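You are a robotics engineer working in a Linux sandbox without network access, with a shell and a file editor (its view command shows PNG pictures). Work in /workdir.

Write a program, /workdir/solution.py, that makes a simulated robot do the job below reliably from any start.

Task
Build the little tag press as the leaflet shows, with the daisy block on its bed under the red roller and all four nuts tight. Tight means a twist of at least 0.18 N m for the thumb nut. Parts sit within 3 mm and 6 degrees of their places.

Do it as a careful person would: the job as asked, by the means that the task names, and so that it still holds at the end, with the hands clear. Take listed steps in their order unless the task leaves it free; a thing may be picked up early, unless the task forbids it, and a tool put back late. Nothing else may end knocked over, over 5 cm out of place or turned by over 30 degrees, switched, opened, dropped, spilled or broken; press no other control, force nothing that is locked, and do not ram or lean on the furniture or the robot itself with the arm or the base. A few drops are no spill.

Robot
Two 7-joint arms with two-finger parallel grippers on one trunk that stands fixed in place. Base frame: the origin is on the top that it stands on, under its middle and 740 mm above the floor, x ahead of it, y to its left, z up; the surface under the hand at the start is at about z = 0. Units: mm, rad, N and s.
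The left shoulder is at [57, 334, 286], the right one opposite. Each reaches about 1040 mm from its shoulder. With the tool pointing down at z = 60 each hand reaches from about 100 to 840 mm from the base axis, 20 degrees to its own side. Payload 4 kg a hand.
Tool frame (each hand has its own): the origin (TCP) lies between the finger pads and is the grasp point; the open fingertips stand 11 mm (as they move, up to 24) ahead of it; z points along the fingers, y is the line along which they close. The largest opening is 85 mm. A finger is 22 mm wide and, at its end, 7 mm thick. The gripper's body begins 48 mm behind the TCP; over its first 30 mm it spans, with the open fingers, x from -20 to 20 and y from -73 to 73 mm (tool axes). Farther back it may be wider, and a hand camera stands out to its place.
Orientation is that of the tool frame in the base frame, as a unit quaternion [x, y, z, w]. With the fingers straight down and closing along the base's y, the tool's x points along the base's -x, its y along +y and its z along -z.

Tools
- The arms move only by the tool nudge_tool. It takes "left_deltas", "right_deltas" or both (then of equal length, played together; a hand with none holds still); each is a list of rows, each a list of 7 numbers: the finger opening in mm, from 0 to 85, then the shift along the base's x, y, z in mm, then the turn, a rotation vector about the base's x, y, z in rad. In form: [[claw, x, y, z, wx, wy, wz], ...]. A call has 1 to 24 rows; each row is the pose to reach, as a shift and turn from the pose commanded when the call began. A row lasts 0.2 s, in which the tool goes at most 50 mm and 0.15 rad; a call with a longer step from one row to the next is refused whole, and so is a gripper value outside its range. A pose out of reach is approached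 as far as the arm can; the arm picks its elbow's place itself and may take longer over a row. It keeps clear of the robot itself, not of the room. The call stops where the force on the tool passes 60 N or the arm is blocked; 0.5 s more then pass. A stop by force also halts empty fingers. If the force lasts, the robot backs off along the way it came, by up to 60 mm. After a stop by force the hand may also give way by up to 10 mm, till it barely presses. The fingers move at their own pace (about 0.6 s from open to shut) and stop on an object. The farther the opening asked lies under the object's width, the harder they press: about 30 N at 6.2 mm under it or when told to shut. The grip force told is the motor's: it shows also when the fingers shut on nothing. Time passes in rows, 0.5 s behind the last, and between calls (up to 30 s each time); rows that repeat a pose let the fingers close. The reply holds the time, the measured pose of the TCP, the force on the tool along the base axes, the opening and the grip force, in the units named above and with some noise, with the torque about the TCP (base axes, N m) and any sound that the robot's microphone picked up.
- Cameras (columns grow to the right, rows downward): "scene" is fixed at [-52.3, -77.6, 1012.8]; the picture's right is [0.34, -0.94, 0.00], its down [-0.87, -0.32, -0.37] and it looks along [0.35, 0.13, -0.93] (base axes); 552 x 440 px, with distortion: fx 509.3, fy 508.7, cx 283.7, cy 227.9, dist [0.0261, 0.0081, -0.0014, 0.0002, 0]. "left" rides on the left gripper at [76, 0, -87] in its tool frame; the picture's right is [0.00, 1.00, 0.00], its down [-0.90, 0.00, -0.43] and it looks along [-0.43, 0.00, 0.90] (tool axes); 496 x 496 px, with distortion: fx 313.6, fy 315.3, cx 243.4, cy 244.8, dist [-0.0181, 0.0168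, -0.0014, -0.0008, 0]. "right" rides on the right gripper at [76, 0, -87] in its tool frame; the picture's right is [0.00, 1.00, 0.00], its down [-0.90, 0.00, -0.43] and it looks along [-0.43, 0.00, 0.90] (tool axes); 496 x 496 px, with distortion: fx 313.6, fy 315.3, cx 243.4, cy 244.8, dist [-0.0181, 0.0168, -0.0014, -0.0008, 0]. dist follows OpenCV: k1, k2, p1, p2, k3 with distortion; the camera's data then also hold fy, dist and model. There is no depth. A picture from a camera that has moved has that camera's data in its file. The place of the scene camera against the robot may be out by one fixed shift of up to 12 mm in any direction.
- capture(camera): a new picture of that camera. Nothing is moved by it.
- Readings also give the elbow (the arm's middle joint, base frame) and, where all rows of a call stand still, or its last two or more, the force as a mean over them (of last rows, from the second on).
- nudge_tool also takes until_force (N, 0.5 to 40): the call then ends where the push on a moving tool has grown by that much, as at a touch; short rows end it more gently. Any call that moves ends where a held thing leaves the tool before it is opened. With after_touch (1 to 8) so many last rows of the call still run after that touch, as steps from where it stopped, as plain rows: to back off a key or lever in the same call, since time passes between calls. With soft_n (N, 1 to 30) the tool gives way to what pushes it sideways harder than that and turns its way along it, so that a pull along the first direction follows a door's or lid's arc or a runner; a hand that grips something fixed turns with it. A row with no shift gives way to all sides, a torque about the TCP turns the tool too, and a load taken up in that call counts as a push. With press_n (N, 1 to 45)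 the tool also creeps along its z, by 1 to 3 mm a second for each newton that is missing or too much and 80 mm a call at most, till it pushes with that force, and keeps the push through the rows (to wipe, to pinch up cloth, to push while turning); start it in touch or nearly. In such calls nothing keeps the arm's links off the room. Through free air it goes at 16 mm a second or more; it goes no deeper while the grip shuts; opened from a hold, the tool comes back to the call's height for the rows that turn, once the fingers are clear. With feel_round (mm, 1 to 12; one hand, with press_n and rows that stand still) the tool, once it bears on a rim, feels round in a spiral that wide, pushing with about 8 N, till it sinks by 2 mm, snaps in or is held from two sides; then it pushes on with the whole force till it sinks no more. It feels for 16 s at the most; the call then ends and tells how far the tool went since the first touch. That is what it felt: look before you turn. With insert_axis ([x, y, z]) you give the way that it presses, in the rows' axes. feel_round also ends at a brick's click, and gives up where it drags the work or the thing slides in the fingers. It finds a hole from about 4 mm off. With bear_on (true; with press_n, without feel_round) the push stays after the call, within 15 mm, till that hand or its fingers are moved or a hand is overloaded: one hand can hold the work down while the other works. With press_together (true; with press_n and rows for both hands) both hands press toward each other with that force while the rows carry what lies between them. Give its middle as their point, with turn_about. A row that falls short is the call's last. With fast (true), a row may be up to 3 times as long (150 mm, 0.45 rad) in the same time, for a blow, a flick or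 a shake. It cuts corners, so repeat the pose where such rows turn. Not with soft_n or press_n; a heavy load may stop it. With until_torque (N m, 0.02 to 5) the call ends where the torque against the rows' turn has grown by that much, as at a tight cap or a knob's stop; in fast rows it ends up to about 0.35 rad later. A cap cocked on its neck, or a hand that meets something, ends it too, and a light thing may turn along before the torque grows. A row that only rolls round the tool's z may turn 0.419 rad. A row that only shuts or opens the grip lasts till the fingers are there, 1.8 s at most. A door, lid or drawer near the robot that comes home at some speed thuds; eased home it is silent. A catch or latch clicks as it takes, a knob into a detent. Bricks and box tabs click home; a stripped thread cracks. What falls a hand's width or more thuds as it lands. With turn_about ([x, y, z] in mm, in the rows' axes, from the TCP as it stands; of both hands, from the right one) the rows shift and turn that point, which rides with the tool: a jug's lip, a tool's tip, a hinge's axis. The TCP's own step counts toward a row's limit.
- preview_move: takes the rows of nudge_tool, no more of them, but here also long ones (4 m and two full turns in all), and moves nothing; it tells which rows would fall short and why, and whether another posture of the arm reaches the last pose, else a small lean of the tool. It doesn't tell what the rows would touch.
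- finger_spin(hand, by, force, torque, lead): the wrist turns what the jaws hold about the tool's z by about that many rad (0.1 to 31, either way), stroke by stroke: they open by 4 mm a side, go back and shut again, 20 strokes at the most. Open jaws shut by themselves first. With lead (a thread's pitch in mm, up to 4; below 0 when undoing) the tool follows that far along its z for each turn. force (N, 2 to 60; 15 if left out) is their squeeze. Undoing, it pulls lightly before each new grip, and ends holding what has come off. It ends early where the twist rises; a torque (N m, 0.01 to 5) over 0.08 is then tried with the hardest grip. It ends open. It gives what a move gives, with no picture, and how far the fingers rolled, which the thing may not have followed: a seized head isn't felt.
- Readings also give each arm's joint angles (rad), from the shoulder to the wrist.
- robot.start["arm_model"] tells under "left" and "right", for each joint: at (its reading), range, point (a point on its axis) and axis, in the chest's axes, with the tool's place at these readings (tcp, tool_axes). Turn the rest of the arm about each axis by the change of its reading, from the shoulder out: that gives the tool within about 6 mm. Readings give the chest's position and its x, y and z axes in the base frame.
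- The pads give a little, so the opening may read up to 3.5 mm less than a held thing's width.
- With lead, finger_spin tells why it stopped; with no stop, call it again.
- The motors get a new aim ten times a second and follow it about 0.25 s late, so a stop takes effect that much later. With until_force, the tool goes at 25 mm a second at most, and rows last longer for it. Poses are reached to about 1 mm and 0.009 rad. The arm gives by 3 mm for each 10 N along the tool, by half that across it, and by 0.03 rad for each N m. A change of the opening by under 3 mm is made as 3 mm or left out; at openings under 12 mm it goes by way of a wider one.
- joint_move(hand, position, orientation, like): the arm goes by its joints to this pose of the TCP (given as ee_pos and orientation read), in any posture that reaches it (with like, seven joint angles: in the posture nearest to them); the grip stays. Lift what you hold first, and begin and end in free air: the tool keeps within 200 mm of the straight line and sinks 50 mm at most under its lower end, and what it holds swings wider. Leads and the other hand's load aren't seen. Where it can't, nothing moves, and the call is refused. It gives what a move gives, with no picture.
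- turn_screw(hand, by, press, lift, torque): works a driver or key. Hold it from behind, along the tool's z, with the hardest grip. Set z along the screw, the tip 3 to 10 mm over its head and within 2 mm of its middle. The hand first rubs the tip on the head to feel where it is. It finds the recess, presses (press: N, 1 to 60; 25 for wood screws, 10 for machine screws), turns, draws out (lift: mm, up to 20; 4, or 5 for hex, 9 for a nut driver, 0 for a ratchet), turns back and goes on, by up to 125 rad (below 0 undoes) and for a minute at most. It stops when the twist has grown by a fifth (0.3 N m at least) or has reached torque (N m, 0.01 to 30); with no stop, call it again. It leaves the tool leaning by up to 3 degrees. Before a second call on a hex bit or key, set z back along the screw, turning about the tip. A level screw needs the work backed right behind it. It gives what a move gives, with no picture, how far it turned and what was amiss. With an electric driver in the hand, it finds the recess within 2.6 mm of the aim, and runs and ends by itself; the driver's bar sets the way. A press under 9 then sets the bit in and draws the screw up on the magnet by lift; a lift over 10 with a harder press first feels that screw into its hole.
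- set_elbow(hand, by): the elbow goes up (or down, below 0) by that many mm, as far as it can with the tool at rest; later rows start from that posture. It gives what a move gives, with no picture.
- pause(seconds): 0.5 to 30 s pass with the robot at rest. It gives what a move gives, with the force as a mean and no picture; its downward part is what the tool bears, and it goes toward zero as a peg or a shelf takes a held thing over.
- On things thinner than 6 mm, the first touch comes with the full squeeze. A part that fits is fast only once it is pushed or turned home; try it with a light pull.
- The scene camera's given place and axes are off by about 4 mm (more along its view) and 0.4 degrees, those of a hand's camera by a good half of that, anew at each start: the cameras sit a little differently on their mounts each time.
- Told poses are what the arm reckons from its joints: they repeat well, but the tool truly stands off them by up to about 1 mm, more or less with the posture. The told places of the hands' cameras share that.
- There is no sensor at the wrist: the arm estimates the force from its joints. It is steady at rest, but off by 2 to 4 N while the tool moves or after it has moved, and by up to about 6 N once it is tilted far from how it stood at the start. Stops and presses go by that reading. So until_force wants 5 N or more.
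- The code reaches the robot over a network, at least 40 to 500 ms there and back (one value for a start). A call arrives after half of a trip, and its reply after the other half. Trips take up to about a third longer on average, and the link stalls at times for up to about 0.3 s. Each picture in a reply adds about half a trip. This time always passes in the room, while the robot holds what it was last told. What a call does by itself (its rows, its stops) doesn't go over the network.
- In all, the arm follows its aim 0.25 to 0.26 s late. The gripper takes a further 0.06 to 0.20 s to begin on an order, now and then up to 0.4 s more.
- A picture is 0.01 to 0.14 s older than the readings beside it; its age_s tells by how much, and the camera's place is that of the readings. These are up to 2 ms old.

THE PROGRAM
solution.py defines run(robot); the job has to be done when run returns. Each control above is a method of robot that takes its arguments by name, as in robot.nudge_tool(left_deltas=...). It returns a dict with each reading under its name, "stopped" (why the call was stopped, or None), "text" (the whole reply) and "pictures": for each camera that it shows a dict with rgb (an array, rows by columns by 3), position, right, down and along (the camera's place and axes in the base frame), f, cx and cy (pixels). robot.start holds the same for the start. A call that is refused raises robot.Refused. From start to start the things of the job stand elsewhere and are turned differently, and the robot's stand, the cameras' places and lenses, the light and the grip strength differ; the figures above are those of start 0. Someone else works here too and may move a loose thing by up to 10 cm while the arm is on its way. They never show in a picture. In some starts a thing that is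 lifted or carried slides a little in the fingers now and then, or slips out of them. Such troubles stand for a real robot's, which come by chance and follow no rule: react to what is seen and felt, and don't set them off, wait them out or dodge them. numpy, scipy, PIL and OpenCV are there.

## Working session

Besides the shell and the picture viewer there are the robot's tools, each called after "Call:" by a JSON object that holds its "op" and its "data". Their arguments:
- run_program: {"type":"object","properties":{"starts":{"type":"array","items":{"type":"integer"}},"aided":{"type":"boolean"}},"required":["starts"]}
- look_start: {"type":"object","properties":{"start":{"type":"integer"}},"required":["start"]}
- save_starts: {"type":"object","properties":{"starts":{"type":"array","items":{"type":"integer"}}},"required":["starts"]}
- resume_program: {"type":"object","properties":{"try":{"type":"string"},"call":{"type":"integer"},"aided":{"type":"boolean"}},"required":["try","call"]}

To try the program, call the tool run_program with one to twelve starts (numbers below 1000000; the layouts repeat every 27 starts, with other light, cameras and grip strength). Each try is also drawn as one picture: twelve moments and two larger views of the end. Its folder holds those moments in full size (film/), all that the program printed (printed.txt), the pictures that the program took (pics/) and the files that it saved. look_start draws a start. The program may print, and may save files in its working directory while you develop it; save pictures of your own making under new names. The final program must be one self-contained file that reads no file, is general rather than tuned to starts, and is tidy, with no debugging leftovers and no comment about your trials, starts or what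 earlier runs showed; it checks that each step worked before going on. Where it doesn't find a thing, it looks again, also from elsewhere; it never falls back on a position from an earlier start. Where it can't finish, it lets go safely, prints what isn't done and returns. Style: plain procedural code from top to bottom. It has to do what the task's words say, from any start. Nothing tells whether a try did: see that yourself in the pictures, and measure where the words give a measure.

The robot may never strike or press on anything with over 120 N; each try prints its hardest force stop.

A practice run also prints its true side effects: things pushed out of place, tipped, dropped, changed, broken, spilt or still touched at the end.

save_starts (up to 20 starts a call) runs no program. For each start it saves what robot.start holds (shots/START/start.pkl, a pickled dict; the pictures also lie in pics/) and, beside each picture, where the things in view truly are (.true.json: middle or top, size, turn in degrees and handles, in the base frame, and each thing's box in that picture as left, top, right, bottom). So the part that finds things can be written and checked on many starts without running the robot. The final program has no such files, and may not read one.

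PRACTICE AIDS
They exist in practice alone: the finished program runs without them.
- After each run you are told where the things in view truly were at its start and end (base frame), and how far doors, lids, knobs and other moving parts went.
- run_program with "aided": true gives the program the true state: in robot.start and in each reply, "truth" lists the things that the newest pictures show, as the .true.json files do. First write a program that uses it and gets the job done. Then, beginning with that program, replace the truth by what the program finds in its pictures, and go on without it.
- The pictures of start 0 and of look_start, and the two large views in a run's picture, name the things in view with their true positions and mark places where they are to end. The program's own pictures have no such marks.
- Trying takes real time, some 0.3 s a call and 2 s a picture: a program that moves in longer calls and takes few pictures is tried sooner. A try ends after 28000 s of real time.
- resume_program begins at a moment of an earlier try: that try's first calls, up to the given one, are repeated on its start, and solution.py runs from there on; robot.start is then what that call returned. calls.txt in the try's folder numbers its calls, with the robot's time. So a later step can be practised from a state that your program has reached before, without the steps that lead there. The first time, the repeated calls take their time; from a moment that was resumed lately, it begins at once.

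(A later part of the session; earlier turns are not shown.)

View /tmp/s.png

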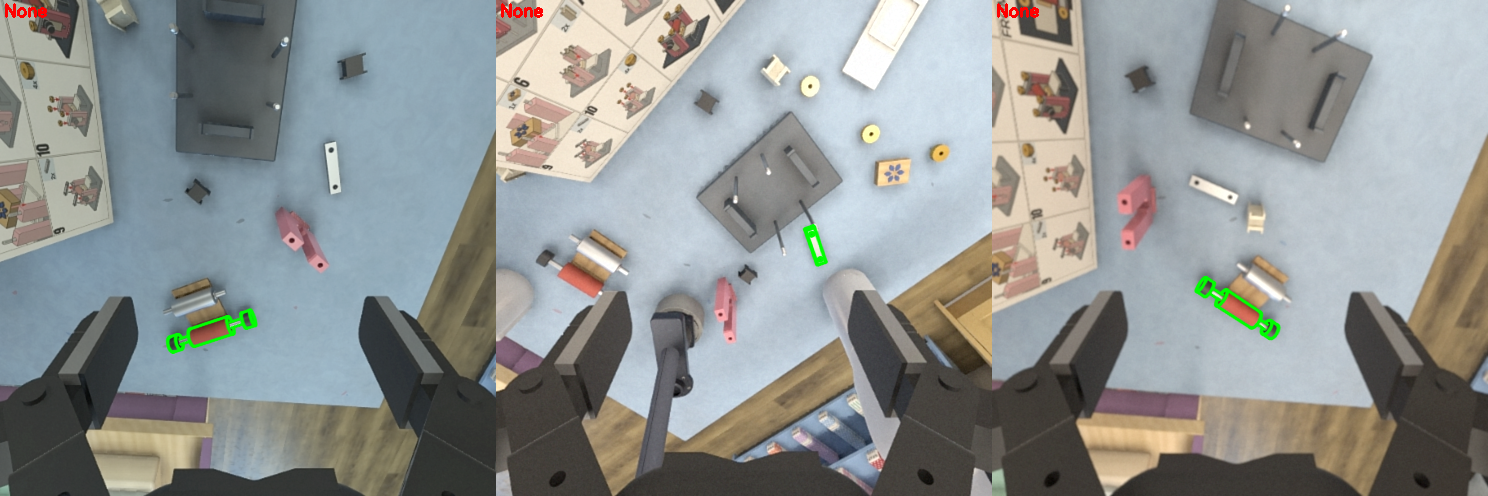

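```bash
cd /workdir && ls -la . src runs | head -120 && wc -l src/*.py
```

```text
.:
total 976
drwxr-xr-x  8 agent agent   4096 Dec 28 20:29 .
drwxr-xr-x 22 root  root    4096 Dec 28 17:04 ..
-rw-r--r--  1 agent agent    733 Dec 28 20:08 build.py
-rw-r--r--  1 agent agent 711474 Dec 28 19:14 col.pkl
-rw-r--r--  1 agent agent   2044 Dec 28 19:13 col.py
-rw-r--r--  1 agent agent    315 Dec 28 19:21 d10.py
-rw-r--r--  1 agent agent    465 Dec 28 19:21 d11.py
-rw-r--r--  1 agent agent   1034 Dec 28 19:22 d12.py
-rw-r--r--  1 agent agent    813 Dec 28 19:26 d13.py
-rw-r--r--  1 agent agent   1391 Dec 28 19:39 d14.py
-rw-r--r--  1 agent agent    501 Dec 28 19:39 d15.py
-rw-r--r--  1 agent agent    371 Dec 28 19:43 d16.py
-rw-r--r--  1 agent agent    400 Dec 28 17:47 d2.py
-rw-r--r--  1 agent agent   1011 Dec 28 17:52 d3.py
-rw-r--r--  1 agent agent   2316 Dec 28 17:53 d4.py
-rw-r--r--  1 agent agent    334 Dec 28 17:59 d5.py
-rw-r--r--  1 agent agent   1050 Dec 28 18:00 d6.py
-rw-r--r--  1 agent agent    179 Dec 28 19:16 d7.py
-rw-r--r--  1 agent agent    274 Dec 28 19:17 d8.py
-rw-r--r--  1 agent agent   2386 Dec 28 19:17 d9.py
-rw-r--r--  1 agent agent   5695 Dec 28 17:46 dims.py
-rw-r--r--  1 agent agent   1597 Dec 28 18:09 ds.py
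-rw-r--r--  1 agent agent   3777 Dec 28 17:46 eng0.py
-rw-r--r--  1 agent agent   1886 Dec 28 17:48 ex1.py
-rw-r--r--  1 agent agent   1001 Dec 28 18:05 ex2.py
-rw-r--r--  1 agent agent   7101 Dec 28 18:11 ex3.py
-rw-r--r--  1 agent agent  10600 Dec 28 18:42 ex4.py
-rw-r--r--  1 agent agent   1035 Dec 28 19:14 gm.py
-rw-r--r--  1 agent agent   1270 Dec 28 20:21 kit.py
-rw-r--r--  1 agent agent    594 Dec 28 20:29 kl.py
-rw-r--r--  1 agent agent   1316 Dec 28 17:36 lib0.py
-rw-r--r--  1 agent agent   1076 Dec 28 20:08 lint.py
-rw-r--r--  1 agent agent      0 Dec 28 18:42 log.txt
-rw-r--r--  1 agent agent    943 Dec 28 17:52 meas.py
-rw-r--r--  1 agent agent   1202 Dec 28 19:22 ov.py
drwxr-xr-x  2 agent agent   4096 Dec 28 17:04 pics
-rw-r--r--  1 agent agent   2516 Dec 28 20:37 pl.py
-rw-r--r--  1 agent agent   1873 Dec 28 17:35 plotlay.py
drwxr-xr-x 40 agent agent   4096 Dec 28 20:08 runs
-rw-r--r--  1 agent agent   3683 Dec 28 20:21 rv.py
drwxr-xr-x 42 agent agent   4096 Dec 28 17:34 shots
-rw-r--r--  1 agent agent  80115 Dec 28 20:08 solution.py
drwxr-xr-x  2 agent agent   4096 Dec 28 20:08 src
drwxr-xr-x  3 agent agent   4096 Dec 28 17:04 start0
-rw-r--r--  1 agent agent    203 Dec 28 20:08 sub.py
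drwxr-xr-x  2 agent agent   4096 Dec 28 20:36 v
-rw-r--r--  1 agent agent    815 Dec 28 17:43 vis0.py

runs:
total 160
drwxr-xr-x 40 agent agent 4096 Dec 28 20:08 .
drwxr-xr-x  8 agent agent 4096 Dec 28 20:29 ..
drwxr-xr-x  4 agent agent 4096 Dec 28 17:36 003_start11
drwxr-xr-x  4 agent agent 4096 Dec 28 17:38 004_start11
drwxr-xr-x  4 agent agent 4096 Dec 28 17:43 005_start0
drwxr-xr-x  4 agent agent 4096 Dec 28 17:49 006_start7
drwxr-xr-x  4 agent agent 4096 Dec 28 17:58 007_start1
drwxr-xr-x  4 agent agent 4096 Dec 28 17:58 007_start11
drwxr-xr-x  4 agent agent 4096 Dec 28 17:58 007_start6
drwxr-xr-x  4 agent agent 4096 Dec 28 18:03 008_start0
drwxr-xr-x  4 agent agent 4096 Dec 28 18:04 008_start1
drwxr-xr-x  4 agent agent 4096 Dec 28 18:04 008_start10
drwxr-xr-x  4 agent agent 4096 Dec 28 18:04 008_start11
drwxr-xr-x  4 agent agent 4096 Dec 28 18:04 008_start2
drwxr-xr-x  4 agent agent 4096 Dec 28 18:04 008_start3
drwxr-xr-x  4 agent agent 4096 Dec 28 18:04 008_start4
drwxr-xr-x  4 agent agent 4096 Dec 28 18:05 008_start5
drwxr-xr-x  4 agent agent 4096 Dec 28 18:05 008_start6
drwxr-xr-x  4 agent agent 4096 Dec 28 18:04 008_start7
drwxr-xr-x  4 agent agent 4096 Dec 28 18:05 008_start8
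drwxr-xr-x  4 agent agent 4096 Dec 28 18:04 008_start9
drwxr-xr-x  4 agent agent 4096 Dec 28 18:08 009_start12
drwxr-xr-x  4 agent agent 4096 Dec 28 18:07 009_start13
drwxr-xr-x  4 agent agent 4096 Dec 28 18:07 009_start14
drwxr-xr-x  4 agent agent 4096 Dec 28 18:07 009_start15
drwxr-xr-x  4 agent agent 4096 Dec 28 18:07 009_start16
drwxr-xr-x  4 agent agent 4096 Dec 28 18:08 009_start17
drwxr-xr-x  4 agent agent 4096 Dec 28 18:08 009_start18
drwxr-xr-x  4 agent agent 4096 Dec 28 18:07 009_start19
drwxr-xr-x  4 agent agent 4096 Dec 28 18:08 009_start21
drwxr-xr-x  4 agent agent 4096 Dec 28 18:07 009_start22
drwxr-xr-x  4 agent agent 4096 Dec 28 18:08 009_start24
drwxr-xr-x  4 agent agent 4096 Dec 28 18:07 009_start25
drwxr-xr-x  4 agent agent 4096 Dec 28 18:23 011_start20
drwxr-xr-x  4 agent agent 4096 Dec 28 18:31 011_start23
drwxr-xr-x  4 agent agent 4096 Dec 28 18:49 012_start23
drwxr-xr-x  4 agent agent 4096 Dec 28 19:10 013_start23
drwxr-xr-x  4 agent agent 4096 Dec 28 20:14 014_start0
drwxr-xr-x  4 agent agent 4096 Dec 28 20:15 014_start20
drwxr-xr-x  4 agent agent 4096 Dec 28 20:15 014_start23

src:
total 108
drwxr-xr-x 2 agent agent  4096 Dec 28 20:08 .
drwxr-xr-x 8 agent agent  4096 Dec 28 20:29 ..
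-rw-r--r-- 1 agent agent  1919 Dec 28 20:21 a_head.py
-rw-r--r-- 1 agent agent  7885 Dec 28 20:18 b_shapes.py
-rw-r--r-- 1 agent agent 11031 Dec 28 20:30 c_camera.py
-rw-r--r-- 1 agent agent 10373 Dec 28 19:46 d_find.py
-rw-r--r-- 1 agent agent  6177 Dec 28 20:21 e_arm.py
-rw-r--r-- 1 agent agent  9127 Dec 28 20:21 f_room.py
-rw-r--r-- 1 agent agent 10371 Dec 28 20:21 g_grips.py
-rw-r--r-- 1 agent agent 11209 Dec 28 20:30 h_search.py
-rw-r--r-- 1 agent agent 12501 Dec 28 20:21 i_work.py
-rw-r--r-- 1 agent agent  3358 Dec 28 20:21 z_dev.py
   83 src/a_head.py
  145 src/b_shapes.py
  206 src/c_camera.py
  189 src/d_find.py
  130 src/e_arm.py
  169 src/f_room.py
  207 src/g_grips.py
  230 src/h_search.py
  273 src/i_work.py
   52 src/z_dev.py
 1684 total
```

```bash
cd /workdir && cat src/a_head.py src/b_shapes.py src/c_camera.py
```

```text
"""Builds the tag press step by step, as its leaflet shows.

Every part is a small solid model. The hand cameras find the parts by colour and then measure them by
fitting the models' edges to the picture: on the table, in the fingers and on the press.
Poses are 4 x 4 matrices in the base frame, in mm and rad.
"""
import functools
import heapq
import itertools

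import cv2
import numpy as np
from scipy.sparse import csr_matrix
from scipy.sparse.csgraph import dijkstra
from scipy.spatial import cKDTree
from scipy.spatial.transform import Rotation

PI = np.pi
BOTH = (-1, 1)
HANDS = ("left", "right")
UP = np.array([0.0, 0.0, 1.0])

state = {}


class Unfinished(Exception):
    """The job can't go on."""


class Slipped(Exception):
    """The fingers have lost their load."""


# ---------------------------------------------------------------- poses

def pose(shift=(0, 0, 0), turn=(0, 0, 0)):
    result = np.eye(4)
    result[:3, :3] = cv2.Rodrigues(np.array(turn, float))[0]
    result[:3, 3] = shift
    return result


def flat(x, y, yaw=0.0, z=0.0):
    return pose((x, y, z), (0, 0, yaw))


def inverse(frame):
    return np.linalg.inv(frame)


def apply(frame, points):
    return np.asarray(points) @ frame[:3, :3].T + frame[:3, 3]


def raised(frame, height):
    return pose((0, 0, height)) @ frame


def yaw_of(frame):
    return np.arctan2(frame[1, 0], frame[0, 0])


def turn_between(start, end):
    return Rotation.from_matrix(end[:3, :3] @ start[:3, :3].T).as_rotvec()


def distance(one, other):
    return np.linalg.norm(one[:3, 3] - other[:3, 3])


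def unit(vectors):
    return vectors / (np.linalg.norm(vectors, axis=-1, keepdims=True) + 1e-12)


def wrap(angle):
    return (angle + PI) % (2 * PI) - PI


def pointing_down(x, y, z, yaw):
    """A tool pose with the fingers straight down; the camera looks toward the direction yaw."""
    return flat(x, y, yaw, z) @ pose(turn=(0, PI, 0))


# ---------------------------------------------------------------- solid models
# A piece is (convex solids, edge samples). A solid is (planes, corners). An edge sample is a row of: point,
# tangent, the normals of the two faces that meet there, and a radius if it stands for the outline of a rod.

def lifted(points, axis, height):
    return np.insert(np.atleast_2d(points).astype(float), axis, height, axis=1)


def edge(start, end, normal, other_normal, gap, radius=0.0):
    start, end = np.ravel(start), np.ravel(end)
    count = max(1, round(np.linalg.norm(end - start) / gap))
    rest = [*unit(end - start), *normal, *other_normal, radius]
    return [[*(start + (k + 0.5) / count * (end - start)), *rest] for k in range(count)]


def prism(corners, axis, span, gap=2.0):
    corners = np.array(corners, float)
    sides = unit(np.roll(corners, -1, 0) - corners)[:, ::-1] * (1, -1)
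    sides *= np.sign(((corners - corners.mean(0)) * sides).sum(1))[:, None]
    normals, cap = lifted(sides, axis, 0), np.eye(3)[axis]
    low, high = lifted(corners, axis, min(span)), lifted(corners, axis, max(span))
    planes = np.vstack([np.c_[normals, (sides * corners).sum(1)], [*cap, max(span)], [*-cap, -min(span)]])
    samples = []
    for k in range(len(corners)):
        samples += edge(high[k - 1], high[k], normals[k - 1], cap, gap)
        samples += edge(low[k - 1], low[k], normals[k - 1], -cap, gap)
        samples += edge(low[k], high[k], normals[k], normals[k - 1], gap)
    return [(planes, np.vstack([low, high]))], samples


def box(xs, ys, zs, gap=2.0):
    return prism([(xs[0], ys[0]), (xs[1], ys[0]), (xs[1], ys[1]), (xs[0], ys[1])], 2, zs, gap)


def circle(count):
    angles = np.arange(count) * 2 * PI / count
    return np.c_[np.cos(angles), np.sin(angles)]


def ring(middle, radius, axis, height, facing=1, rim=False):
    """A circle on a face: the mouth of a hole, or the rim of a rod."""
    spokes = circle(max(12, round(3.5 * radius)))
    cap = np.eye(3)[axis] * facing
    rows = zip(lifted(middle + radius * spokes, axis, height), lifted(spokes[:, ::-1] * (-1, 1), axis, 0),
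               lifted(spokes, axis, 0))
    return [], [[*point, *tangent, *(spoke if rim else cap), *cap, 0] for point, tangent, spoke in rows]


def rod(middle, radius, axis, span, gap=2.0, rims=True):
    solids, _ = prism(middle + radius * circle(12), axis, span, 1e3)
    low, high = sorted(span)
    samples = []
    for side, height in zip(BOTH, (low, high)):
        samples += edge(lifted(middle, axis, low), lifted(middle, axis, high), [0] * 3, [0] * 3, gap, side * radius)
        samples += ring(middle, radius, axis, height, side, True)[1] if rims else []
    return solids, samples


def surface(solids, gap):
    """Points spread over the faces of these solids."""
    points = []
    for _, corners in solids:
        low, high = np.split(corners, 2)
        outline = np.vstack([np.linspace(start, end, int(np.linalg.norm(end - start) / gap) + 1, endpoint=False)
                             for start, end in zip(low, np.roll(low, -1, 0))])
        centre, rise = low.mean(0), high[0] - low[0]
        points += [outline + part * rise for part in np.linspace(0, 1, int(np.linalg.norm(rise) / gap) + 2)]
        for part in np.arange(1, 0, -gap / np.linalg.norm(outline - centre, axis=1).max())[1:]:
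            points += [centre + part * (outline - centre), centre + part * (outline - centre) + rise]
    points = np.vstack(points)
    return points[np.unique(np.round(points / (0.7 * gap)), axis=0, return_index=True)[1]]


def model(pieces, gap=6.0):
    """Joins pieces, leaving out the edges that lie inside or flush with another piece."""
    solids = [solid for piece in pieces for solid in piece[0]]
    edges = np.array([row for piece in pieces for row in piece[1]])
    points, first, second = edges[:, :3], edges[:, 6:9], edges[:, 9:12]
    cosine = (first * second).sum(1, keepdims=True)
    covered = np.zeros(len(edges), bool)
    for one, other in ((first, second), (second, first)):
        probes = points + 0.1 * one - 0.1 * (other - cosine * one)
        for planes, _ in solids:
            covered |= np.all(probes @ planes[:, :3].T < planes[:, 3] - 1e-6, axis=1) & (edges[:, 12] == 0)
    corners = np.vstack([corners for _, corners in solids])
    middle = (corners.min(0) + corners.max(0)) / 2
    return {"solids": solids, "edges": edges[~covered], "corners": corners, "middle": middle,
            "half": corners.max(0) - middle, "radius": np.linalg.norm(corners - middle, axis=1).max(),
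            "cloud": surface(solids, gap)}


def guide_block(height, web):
    """A block whose flanges slide over a side frame; web is what the axle's notch leaves of its middle."""
    pieces = [box((-5.5, 5.5), (-11, 11), web)]
    for a in BOTH:
        pieces.append(box((a * 5.5, a * 10.5), (-11, 11), (0, height)))
        pieces += [box((a * 10.5, a * 15), (b * 8.7, b * 11), (0, height)) for b in BOTH]
    return model(pieces)


def make_models():
    """Each part has its origin under its middle as it stands upright; the rollers' origin is on their axis."""
    base = [box((-99.7, 99.7), (-69.7, 69.7), (0, 16), 4)]
    frame = [box((-5.6, 5.6), (-8, 8), (0, 15))]
    bar = [box((-37, 37), (-8, 8), (0, 10))]
    bed = [box((-80, 80), (-28, 28), (0, 10), 3)]
    rubber = [rod((0, 0), 16, 0, (-37.5, 37.5)), rod((0, 0), 5, 0, (-64, 64), 3, False)]
    for a in BOTH:
        base.append(box((a * 56.4, a * 67.7), (-30.6, 30.6), (16, 52), 3))
        for b in BOTH:
            base += [box((a * 56.4, a * 67.7), (b * 30.6, b * 34), (16, 58), 3),
                     rod((a * STUD[0], b * STUD[1]), 2.9, 2, (16, 136.5), 3, False),
                     ring((a * STUD[0], b * STUD[1]), 2, 2, STUD_TOP)]
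        frame += [prism([(a * 37, 0), (a * 37, 100), (a * 12.8, 100), (a * 11.2, 97), (a * 11.2, 0)], 1, (-8, 8)),
                  prism([(a * 11.2, 0), (a * 11.2, 30), (a * 7.8, 30), (a * 5.6, 27.8), (a * 5.6, 0)], 1, (-8, 8)),
                  box((-19.5, 19.5), (a * 8, a * 14), (0, 3.5)), ring((a * STUD[0], 0), 3.65, 2, 100)]
        bar += [ring((a * STUD[0], 0), 3.8, 2, 10), ring((a * STUD[0], 0), 3.8, 2, 0, -1)]
        bed += [box((a * 25.8, a * 28.5), (-22.4, 22.4), (10, 14)), box((-25.8, 25.8), (a * 19.9, a * 22.4), (10, 14))]
        rubber.append(rod((0, 0), 14, 0, (a * 64, a * 80)))
    petal = np.array([(4, 0), (7.4, 3.5), (11.8, 3.5), (15.4, 0), (11.8, -3.5), (7.4, -3.5)])
    petals = [prism(petal @ [[c, s], [-s, c]], 2, (15, 17.5), 4) for c, s in circle(6)]
    return {
        "base": model(base, 9), "frame": model(frame), "bar": model(bar), "bed": model(bed), "rubber": model(rubber),
        "steel": model([rod((0, 0), 14.7, 0, (-36.5, 36.5)), rod((0, 0), 7.5, 0, (-40, 40)),
                        rod((0, 0), 4.8, 0, (-58, 58), 1.5)]),
        "daisy": model([box((-25, 25), (-19, 19), (0, 15))] + petals),
        "bearing": guide_block(50.5, (0, 44.5)),
        "pressure": guide_block(18.7, (4, 18.7)),
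        "nut": model([rod((0, 0), 12.85, 2, (5, 15)), rod((0, 0), 8, 2, (0, 5)),
                      ring((0, 0), 3.1, 2, 15), ring((0, 0), 3.1, 2, 0, -1)]),
        "rest": model([box((-35, 35), (-60, 60), (0, 8), 4)], 9),
        "leaflet": model([prism([(0, 2), (2.5, 0), (152.5, 261), (150, 263)], 1, (-210, 210), 8)], 16),
        "easels": model([prism([(10, 0), (150, 245), (200, 0)], 1, (-210, 210), 1e3),
                         prism([(225, 0), (255, 275), (300, 275), (460, 0)], 1, (-340, 340), 1e3)], 25),
        "stand": model([rod((0, 0), 50, 2, (0, 90), 1e3), box((-110, 80), (-28, 28), (90, 115), 1e3),
                        prism([(-25, 115), (22, 115), (-160, 800), (-207, 800)], 1, (-22, 22), 1e3),
                        *(rod((60, a * 330), 49, 2, (0, 335), 1e3) for a in BOTH)], 16),
    }


STUD = (27.0, 50.0)
STUD_TOP = 138.0
MODELS = make_models()


# ---------------------------------------------------------------- cameras and edge fitting

MOUNT = np.array([[0, -0.90264, -0.43040, 75.8], [1, 0, 0, 0], [0, -0.43040, 0.90264, -86.3], [0, 0, 0, 1]])
PAD_EDGES = [((11, 49.5, -23), (11, 49.5, 3), 12), ((11, 44.4, -23), (11, 44.4, 3), 12),
             ((9.5, 45, 10.6), (9.5, 48, 10.6), 8), ((11, 45, -25.7), (11, 48.3, -25.7), 6),
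             ((-4, 42.5, 11.05), (4, 42.5, 11.05), 10), ((-10.25, 42.5, -10), (-10.25, 42.5, 2), 10)]


def fingertip(opening):
    """How far the fingertips stand ahead of the TCP."""
    return np.interp(opening, (0, 16, 30, 45, 56, 66, 74, 85), (24, 23.8, 23, 21.3, 19.3, 17, 14.7, 11))


def finger_solids(opening):
    """The fingers as they hide things from their hand's camera, in the tool frame."""
    inner, tip = opening / 2, fingertip(opening)
    pieces = [box((-22, 22), (-40, 40), (-70, -46), 1e3)]
    for a in BOTH:
        pieces += [box((-12, 12), (a * (inner - 0.4), a * (inner + 9)), (tip - 39, tip + 0.8), 1e3),
                   box((-9, 9), (a * (inner + 7), a * (inner + 16)), (tip - 39, tip - 4), 1e3),
                   box((-20, 20), (a * (inner * 0.6), a * 75), (-70, tip - 41), 1e3)]
    return {"solids": [piece[0][0] for piece in pieces]}


def make_view(picture, camera):
    return {"rgb": picture["rgb"], "camera": camera, "focal": np.array([picture["f"], picture["fy"]]),
            "centre": np.array([picture["cx"], picture["cy"]]), "dist": np.array(picture["dist"], float),
            "image": cv2.GaussianBlur(picture["rgb"].astype(np.float32), (0, 0), 0.7), "blockers": []}


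def hand_view(picture, position, opening, mount):
    tool = np.eye(4)
    axes = np.column_stack([picture["right"], picture["down"], picture["along"]]) @ MOUNT[:3, :3].T
    tool[:3, :3], tool[:3, 3] = Rotation.from_matrix(axes).as_matrix(), position
    view = make_view(picture, tool @ mount)
    view.update(tool=tool, opening=opening, blockers=[(finger_solids(opening), tool)])
    return view


def project(view, points):
    local = (np.asarray(points) - view["camera"][:3, 3]) @ view["camera"][:3, :3]
    depth = np.maximum(local[..., 2], 1.0)
    x, y = local[..., 0] / depth, local[..., 1] / depth
    k1, k2, p1, p2 = view["dist"][:4]
    square = np.minimum(x * x + y * y, 4.0)
    gain = 1 + k1 * square + k2 * square ** 2
    bent = np.stack([x * gain + 2 * p1 * x * y + p2 * (square + 2 * x * x),
                     y * gain + 2 * p2 * x * y + p1 * (square + 2 * y * y)], -1)
    return bent * view["focal"] + view["centre"]


def on_level(view, pixels, height):
    """Where the rays through these pixels meet the level plane at that height."""
    matrix = np.array([[view["focal"][0], 0, view["centre"][0]], [0, view["focal"][1], view["centre"][1]], [0, 0, 1]])
    straight = cv2.undistortPoints(np.reshape(pixels, (-1, 1, 2)).astype(float), matrix, view["dist"])[:, 0]
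    rays = np.c_[straight, np.ones(len(straight))] @ view["camera"][:3, :3].T
    eye = view["camera"][:3, 3]
    return eye + rays * ((height - eye[2]) / np.minimum(rays[:, 2:], -0.02))


def in_picture(view, pixels, border=3):
    return np.all((pixels >= border) & (pixels < np.array(view["rgb"].shape[1::-1]) - border), axis=-1)


def sample(image, pixels):
    pixels = np.asarray(pixels, np.float32)
    return cv2.remap(image, pixels[..., 0], pixels[..., 1], cv2.INTER_CUBIC, borderMode=cv2.BORDER_REPLICATE)


def hidden(points, eye, things):
    """Which points are hidden from the eye by these (model, pose) pairs."""
    result = np.zeros(len(points), bool)
    for shape, frame in things:
        back = inverse(frame)
        local, local_eye = apply(back, points), apply(back, eye)
        for planes, _ in shape["solids"]:
            at_point = planes[:, 3:] - 0.12 - planes[:, :3] @ local.T
            at_eye = (planes[:, 3] - 0.12 - planes[:, :3] @ local_eye)[:, None]
            rate = at_point - at_eye
            along = at_point / np.where(np.abs(rate) < 1e-9, 1e-9, rate)
            result |= np.where(rate < 0, along, 0).max(0).clip(0) < np.where(rate >= 0, along, 1).min(0).clip(None, 1)
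    return result


def silhouette(view, things):
    """A mask of the pixels that these (model, pose) pairs cover."""
    mask = np.zeros(view["rgb"].shape[:2], np.uint8)
    for shape, frame in things:
        for _, corners in shape["solids"]:
            corners = apply(frame, corners)
            depth = (corners - view["camera"][:3, 3]) @ view["camera"][:3, 2] - 20
            if depth.min() < 0:
                front, back = np.nonzero(np.outer(depth > 0, depth <= 0))
                part = (depth[front] / (depth[front] - depth[back]))[:, None]
                corners = np.vstack([corners[depth > 0], corners[front] + part * (corners[back] - corners[front])])
            if len(corners):
                pixels = np.round(np.clip(project(view, corners), -9000, 9000) * 4).astype(np.int32)
                cv2.fillConvexPoly(mask, cv2.convexHull(pixels), 1, shift=2)
    return mask


def edge_points(edges, frame, eye):
    """The edge samples in the base frame, a rod's outline set to where the eye sees it."""
    points, tangents, radius = apply(frame, edges[:, :3]), edges[:, 3:6] @ frame[:3, :3].T, edges[:, 12:]
    toward = eye - points
    toward -= tangents * (toward * tangents).sum(1, keepdims=True)
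    sine = radius / np.maximum(np.linalg.norm(toward, axis=1, keepdims=True), 20)
    toward = unit(toward)
    return points + radius * (np.sqrt(1 - sine ** 2) * np.cross(tangents, toward) + sine * toward), tangents


def edge_pixels(view, points, tangents):
    """Pixels, edge normals in the picture, and pixels per mm along the edge."""
    pixels = project(view, points)
    run = project(view, points + 0.1 * tangents) - pixels
    return pixels, unit(run)[:, ::-1] * (-1, 1), np.linalg.norm(run, axis=1) * 10


def visible_edges(view, shape, frame, others=(), most=None):
    edges = shape["edges"]
    if most and len(edges) > most:
        edges = edges[np.linspace(0, len(edges) - 1, most).astype(int)]
    eye = view["camera"][:3, 3]
    points, tangents = edge_points(edges, frame, eye)
    pixels, _, stretch = edge_pixels(view, points, tangents)
    scale = view["focal"][0] / np.linalg.norm(points - eye, axis=1)
    keep = in_picture(view, pixels) & (stretch > 0.2 * scale)
    keep[keep] = ~hidden(points[keep], eye, [(shape, frame), *others, *view["blockers"]])
    return edges[keep]


def nearest_edge(view, pixels, normals, reach):
    """For each sample: how far along its normal the picture has an edge, and how strong that is."""
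    steps = np.arange(-reach - 1.5, reach + 1.51, 0.5)
    line = pixels[:, None] + steps[None, :, None] * normals[:, None]
    sideways = (normals[:, ::-1] * (-1, 1))[:, None]
    profile = sum(sample(view["image"], line + k * sideways) for k in (-1, 0, 1)) / 3
    slope = np.linalg.norm(profile[:, 2:] - profile[:, :-2], axis=2)
    before, here, after, steps = slope[:, :-2], slope[:, 1:-1], slope[:, 2:], steps[2:-2]
    peaks = (here >= before) & (here > after) & (here > 2.5)
    merit = np.where(peaks, np.sqrt(here) * np.exp(-0.5 * (steps / reach) ** 2), 0)
    best = (np.arange(len(pixels)), merit.argmax(1))
    offset = steps[best[1]] + 0.25 * (before - after)[best] / np.minimum((before - 2 * here + after)[best], -1e-6)
    return np.where(peaks[best], offset, reach), np.where(peaks[best], here[best], 0)


def crowded(pixels, normals):
    """Which samples have a second edge running so close by that the two blur into one."""
    one, other = cKDTree(pixels).query_pairs(4, output_type="ndarray").T
    apart = np.abs(((pixels[one] - pixels[other]) * normals[one]).sum(1))
    close = (np.abs((normals[one] * normals[other]).sum(1)) > 0.9) & (apart > 0.7) & (apart < 2.6)
    result = np.zeros(len(pixels), bool)
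    result[one[close]] = result[other[close]] = True
    return result


def fit(view, things, spread, axes=None, others=(), reaches=(6, 4, 3, 2, 2, 1.5)):
    """Moves (model, pose) pairs as one body till their edges lie on the picture's.

    spread is how far they may be off along and about the axes. Returns the motion, the share of the
    visible edge samples that were found, and the number of those samples.
    """
    axes = pose(things[0][1][:3, 3]) if axes is None else axes
    eye, along = view["camera"][:3, 3], view["camera"][:3, 2]
    change, motion, weights = np.zeros(6), np.eye(4), 1 / np.array(spread, float) ** 2
    for step, reach in enumerate(reaches):
        moved = [(shape, motion @ frame) for shape, frame in things]
        if step in (0, 3):
            seen = [visible_edges(view, *thing, [*moved[:k], *moved[k + 1:], *others]) for k, thing in enumerate(moved)]
        found = [edge_points(edges, frame, eye) for edges, (_, frame) in zip(seen, moved)]
        points, tangents = (np.vstack(column) for column in zip(*found))
        if len(points) < 12:
            return motion, 0.0, len(points)
        pixels, normals, _ = edge_pixels(view, points, tangents)
        offset, strength = nearest_edge(view, pixels, normals, reach)
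        trust = np.minimum(strength / 15, 1) ** 2 / (1 + (offset / (0.3 * reach)) ** 2)
        if reach <= 3:
            trust[crowded(pixels, normals)] *= 0.15
        depth = ((points - eye) @ along)[:, None]
        across = normals @ view["camera"][:3, :2].T
        slope = view["focal"][0] / depth * (across - along * ((points - eye) * across).sum(1, keepdims=True) / depth)
        rows = np.c_[slope @ axes[:3, :3], np.cross(points - axes[:3, 3], slope) @ axes[:3, :3]]
        change += np.linalg.solve(rows.T @ (rows * trust[:, None]) + np.diag(weights),
                                  rows.T @ (trust * offset) - weights * change)
        motion = axes @ pose(change[:3], change[3:]) @ inverse(axes)
    return motion, float(np.mean((np.abs(offset) < 0.9) & (strength > 4))), len(points)


def calibrate(view):
    """The camera's true place on its hand, from where it sees the open fingers' pads, and how well they fit."""
    rows = [row for a in BOTH for start, end, count in PAD_EDGES
            for row in edge(np.multiply(start, (1, a, 1)), np.multiply(end, (1, a, 1)), UP, UP,
                            np.linalg.norm(np.subtract(end, start)) / count)]
    pads = {"solids": [], "edges": np.array(rows)}
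    view = {**view, "camera": MOUNT, "blockers": []}
    points = pads["edges"][:, :3]
    _, normals, _ = edge_pixels(view, points, pads["edges"][:, 3:6])
    across = np.arange(-4.5, 4.6, 0.4)
    shifts = np.array(list(itertools.product(across, across, np.arange(-9, 9.1, 1.0)))) @ MOUNT[:3, :3].T
    pixels = project(view, points + shifts[:, None])
    contrast = np.linalg.norm(sample(view["image"], pixels + normals) - sample(view["image"], pixels - normals), axis=2)
    rough = pose(shifts[np.sqrt(contrast).mean(1).argmax()])
    motion, share, _ = fit(view, [(pads, rough)], (5, 5, 5, 1e-4, 1e-4, 0.003), pose(), reaches=(2.5, 2, 2, 1.5, 1.5))
    return inverse(motion @ rough) @ MOUNT, share
```

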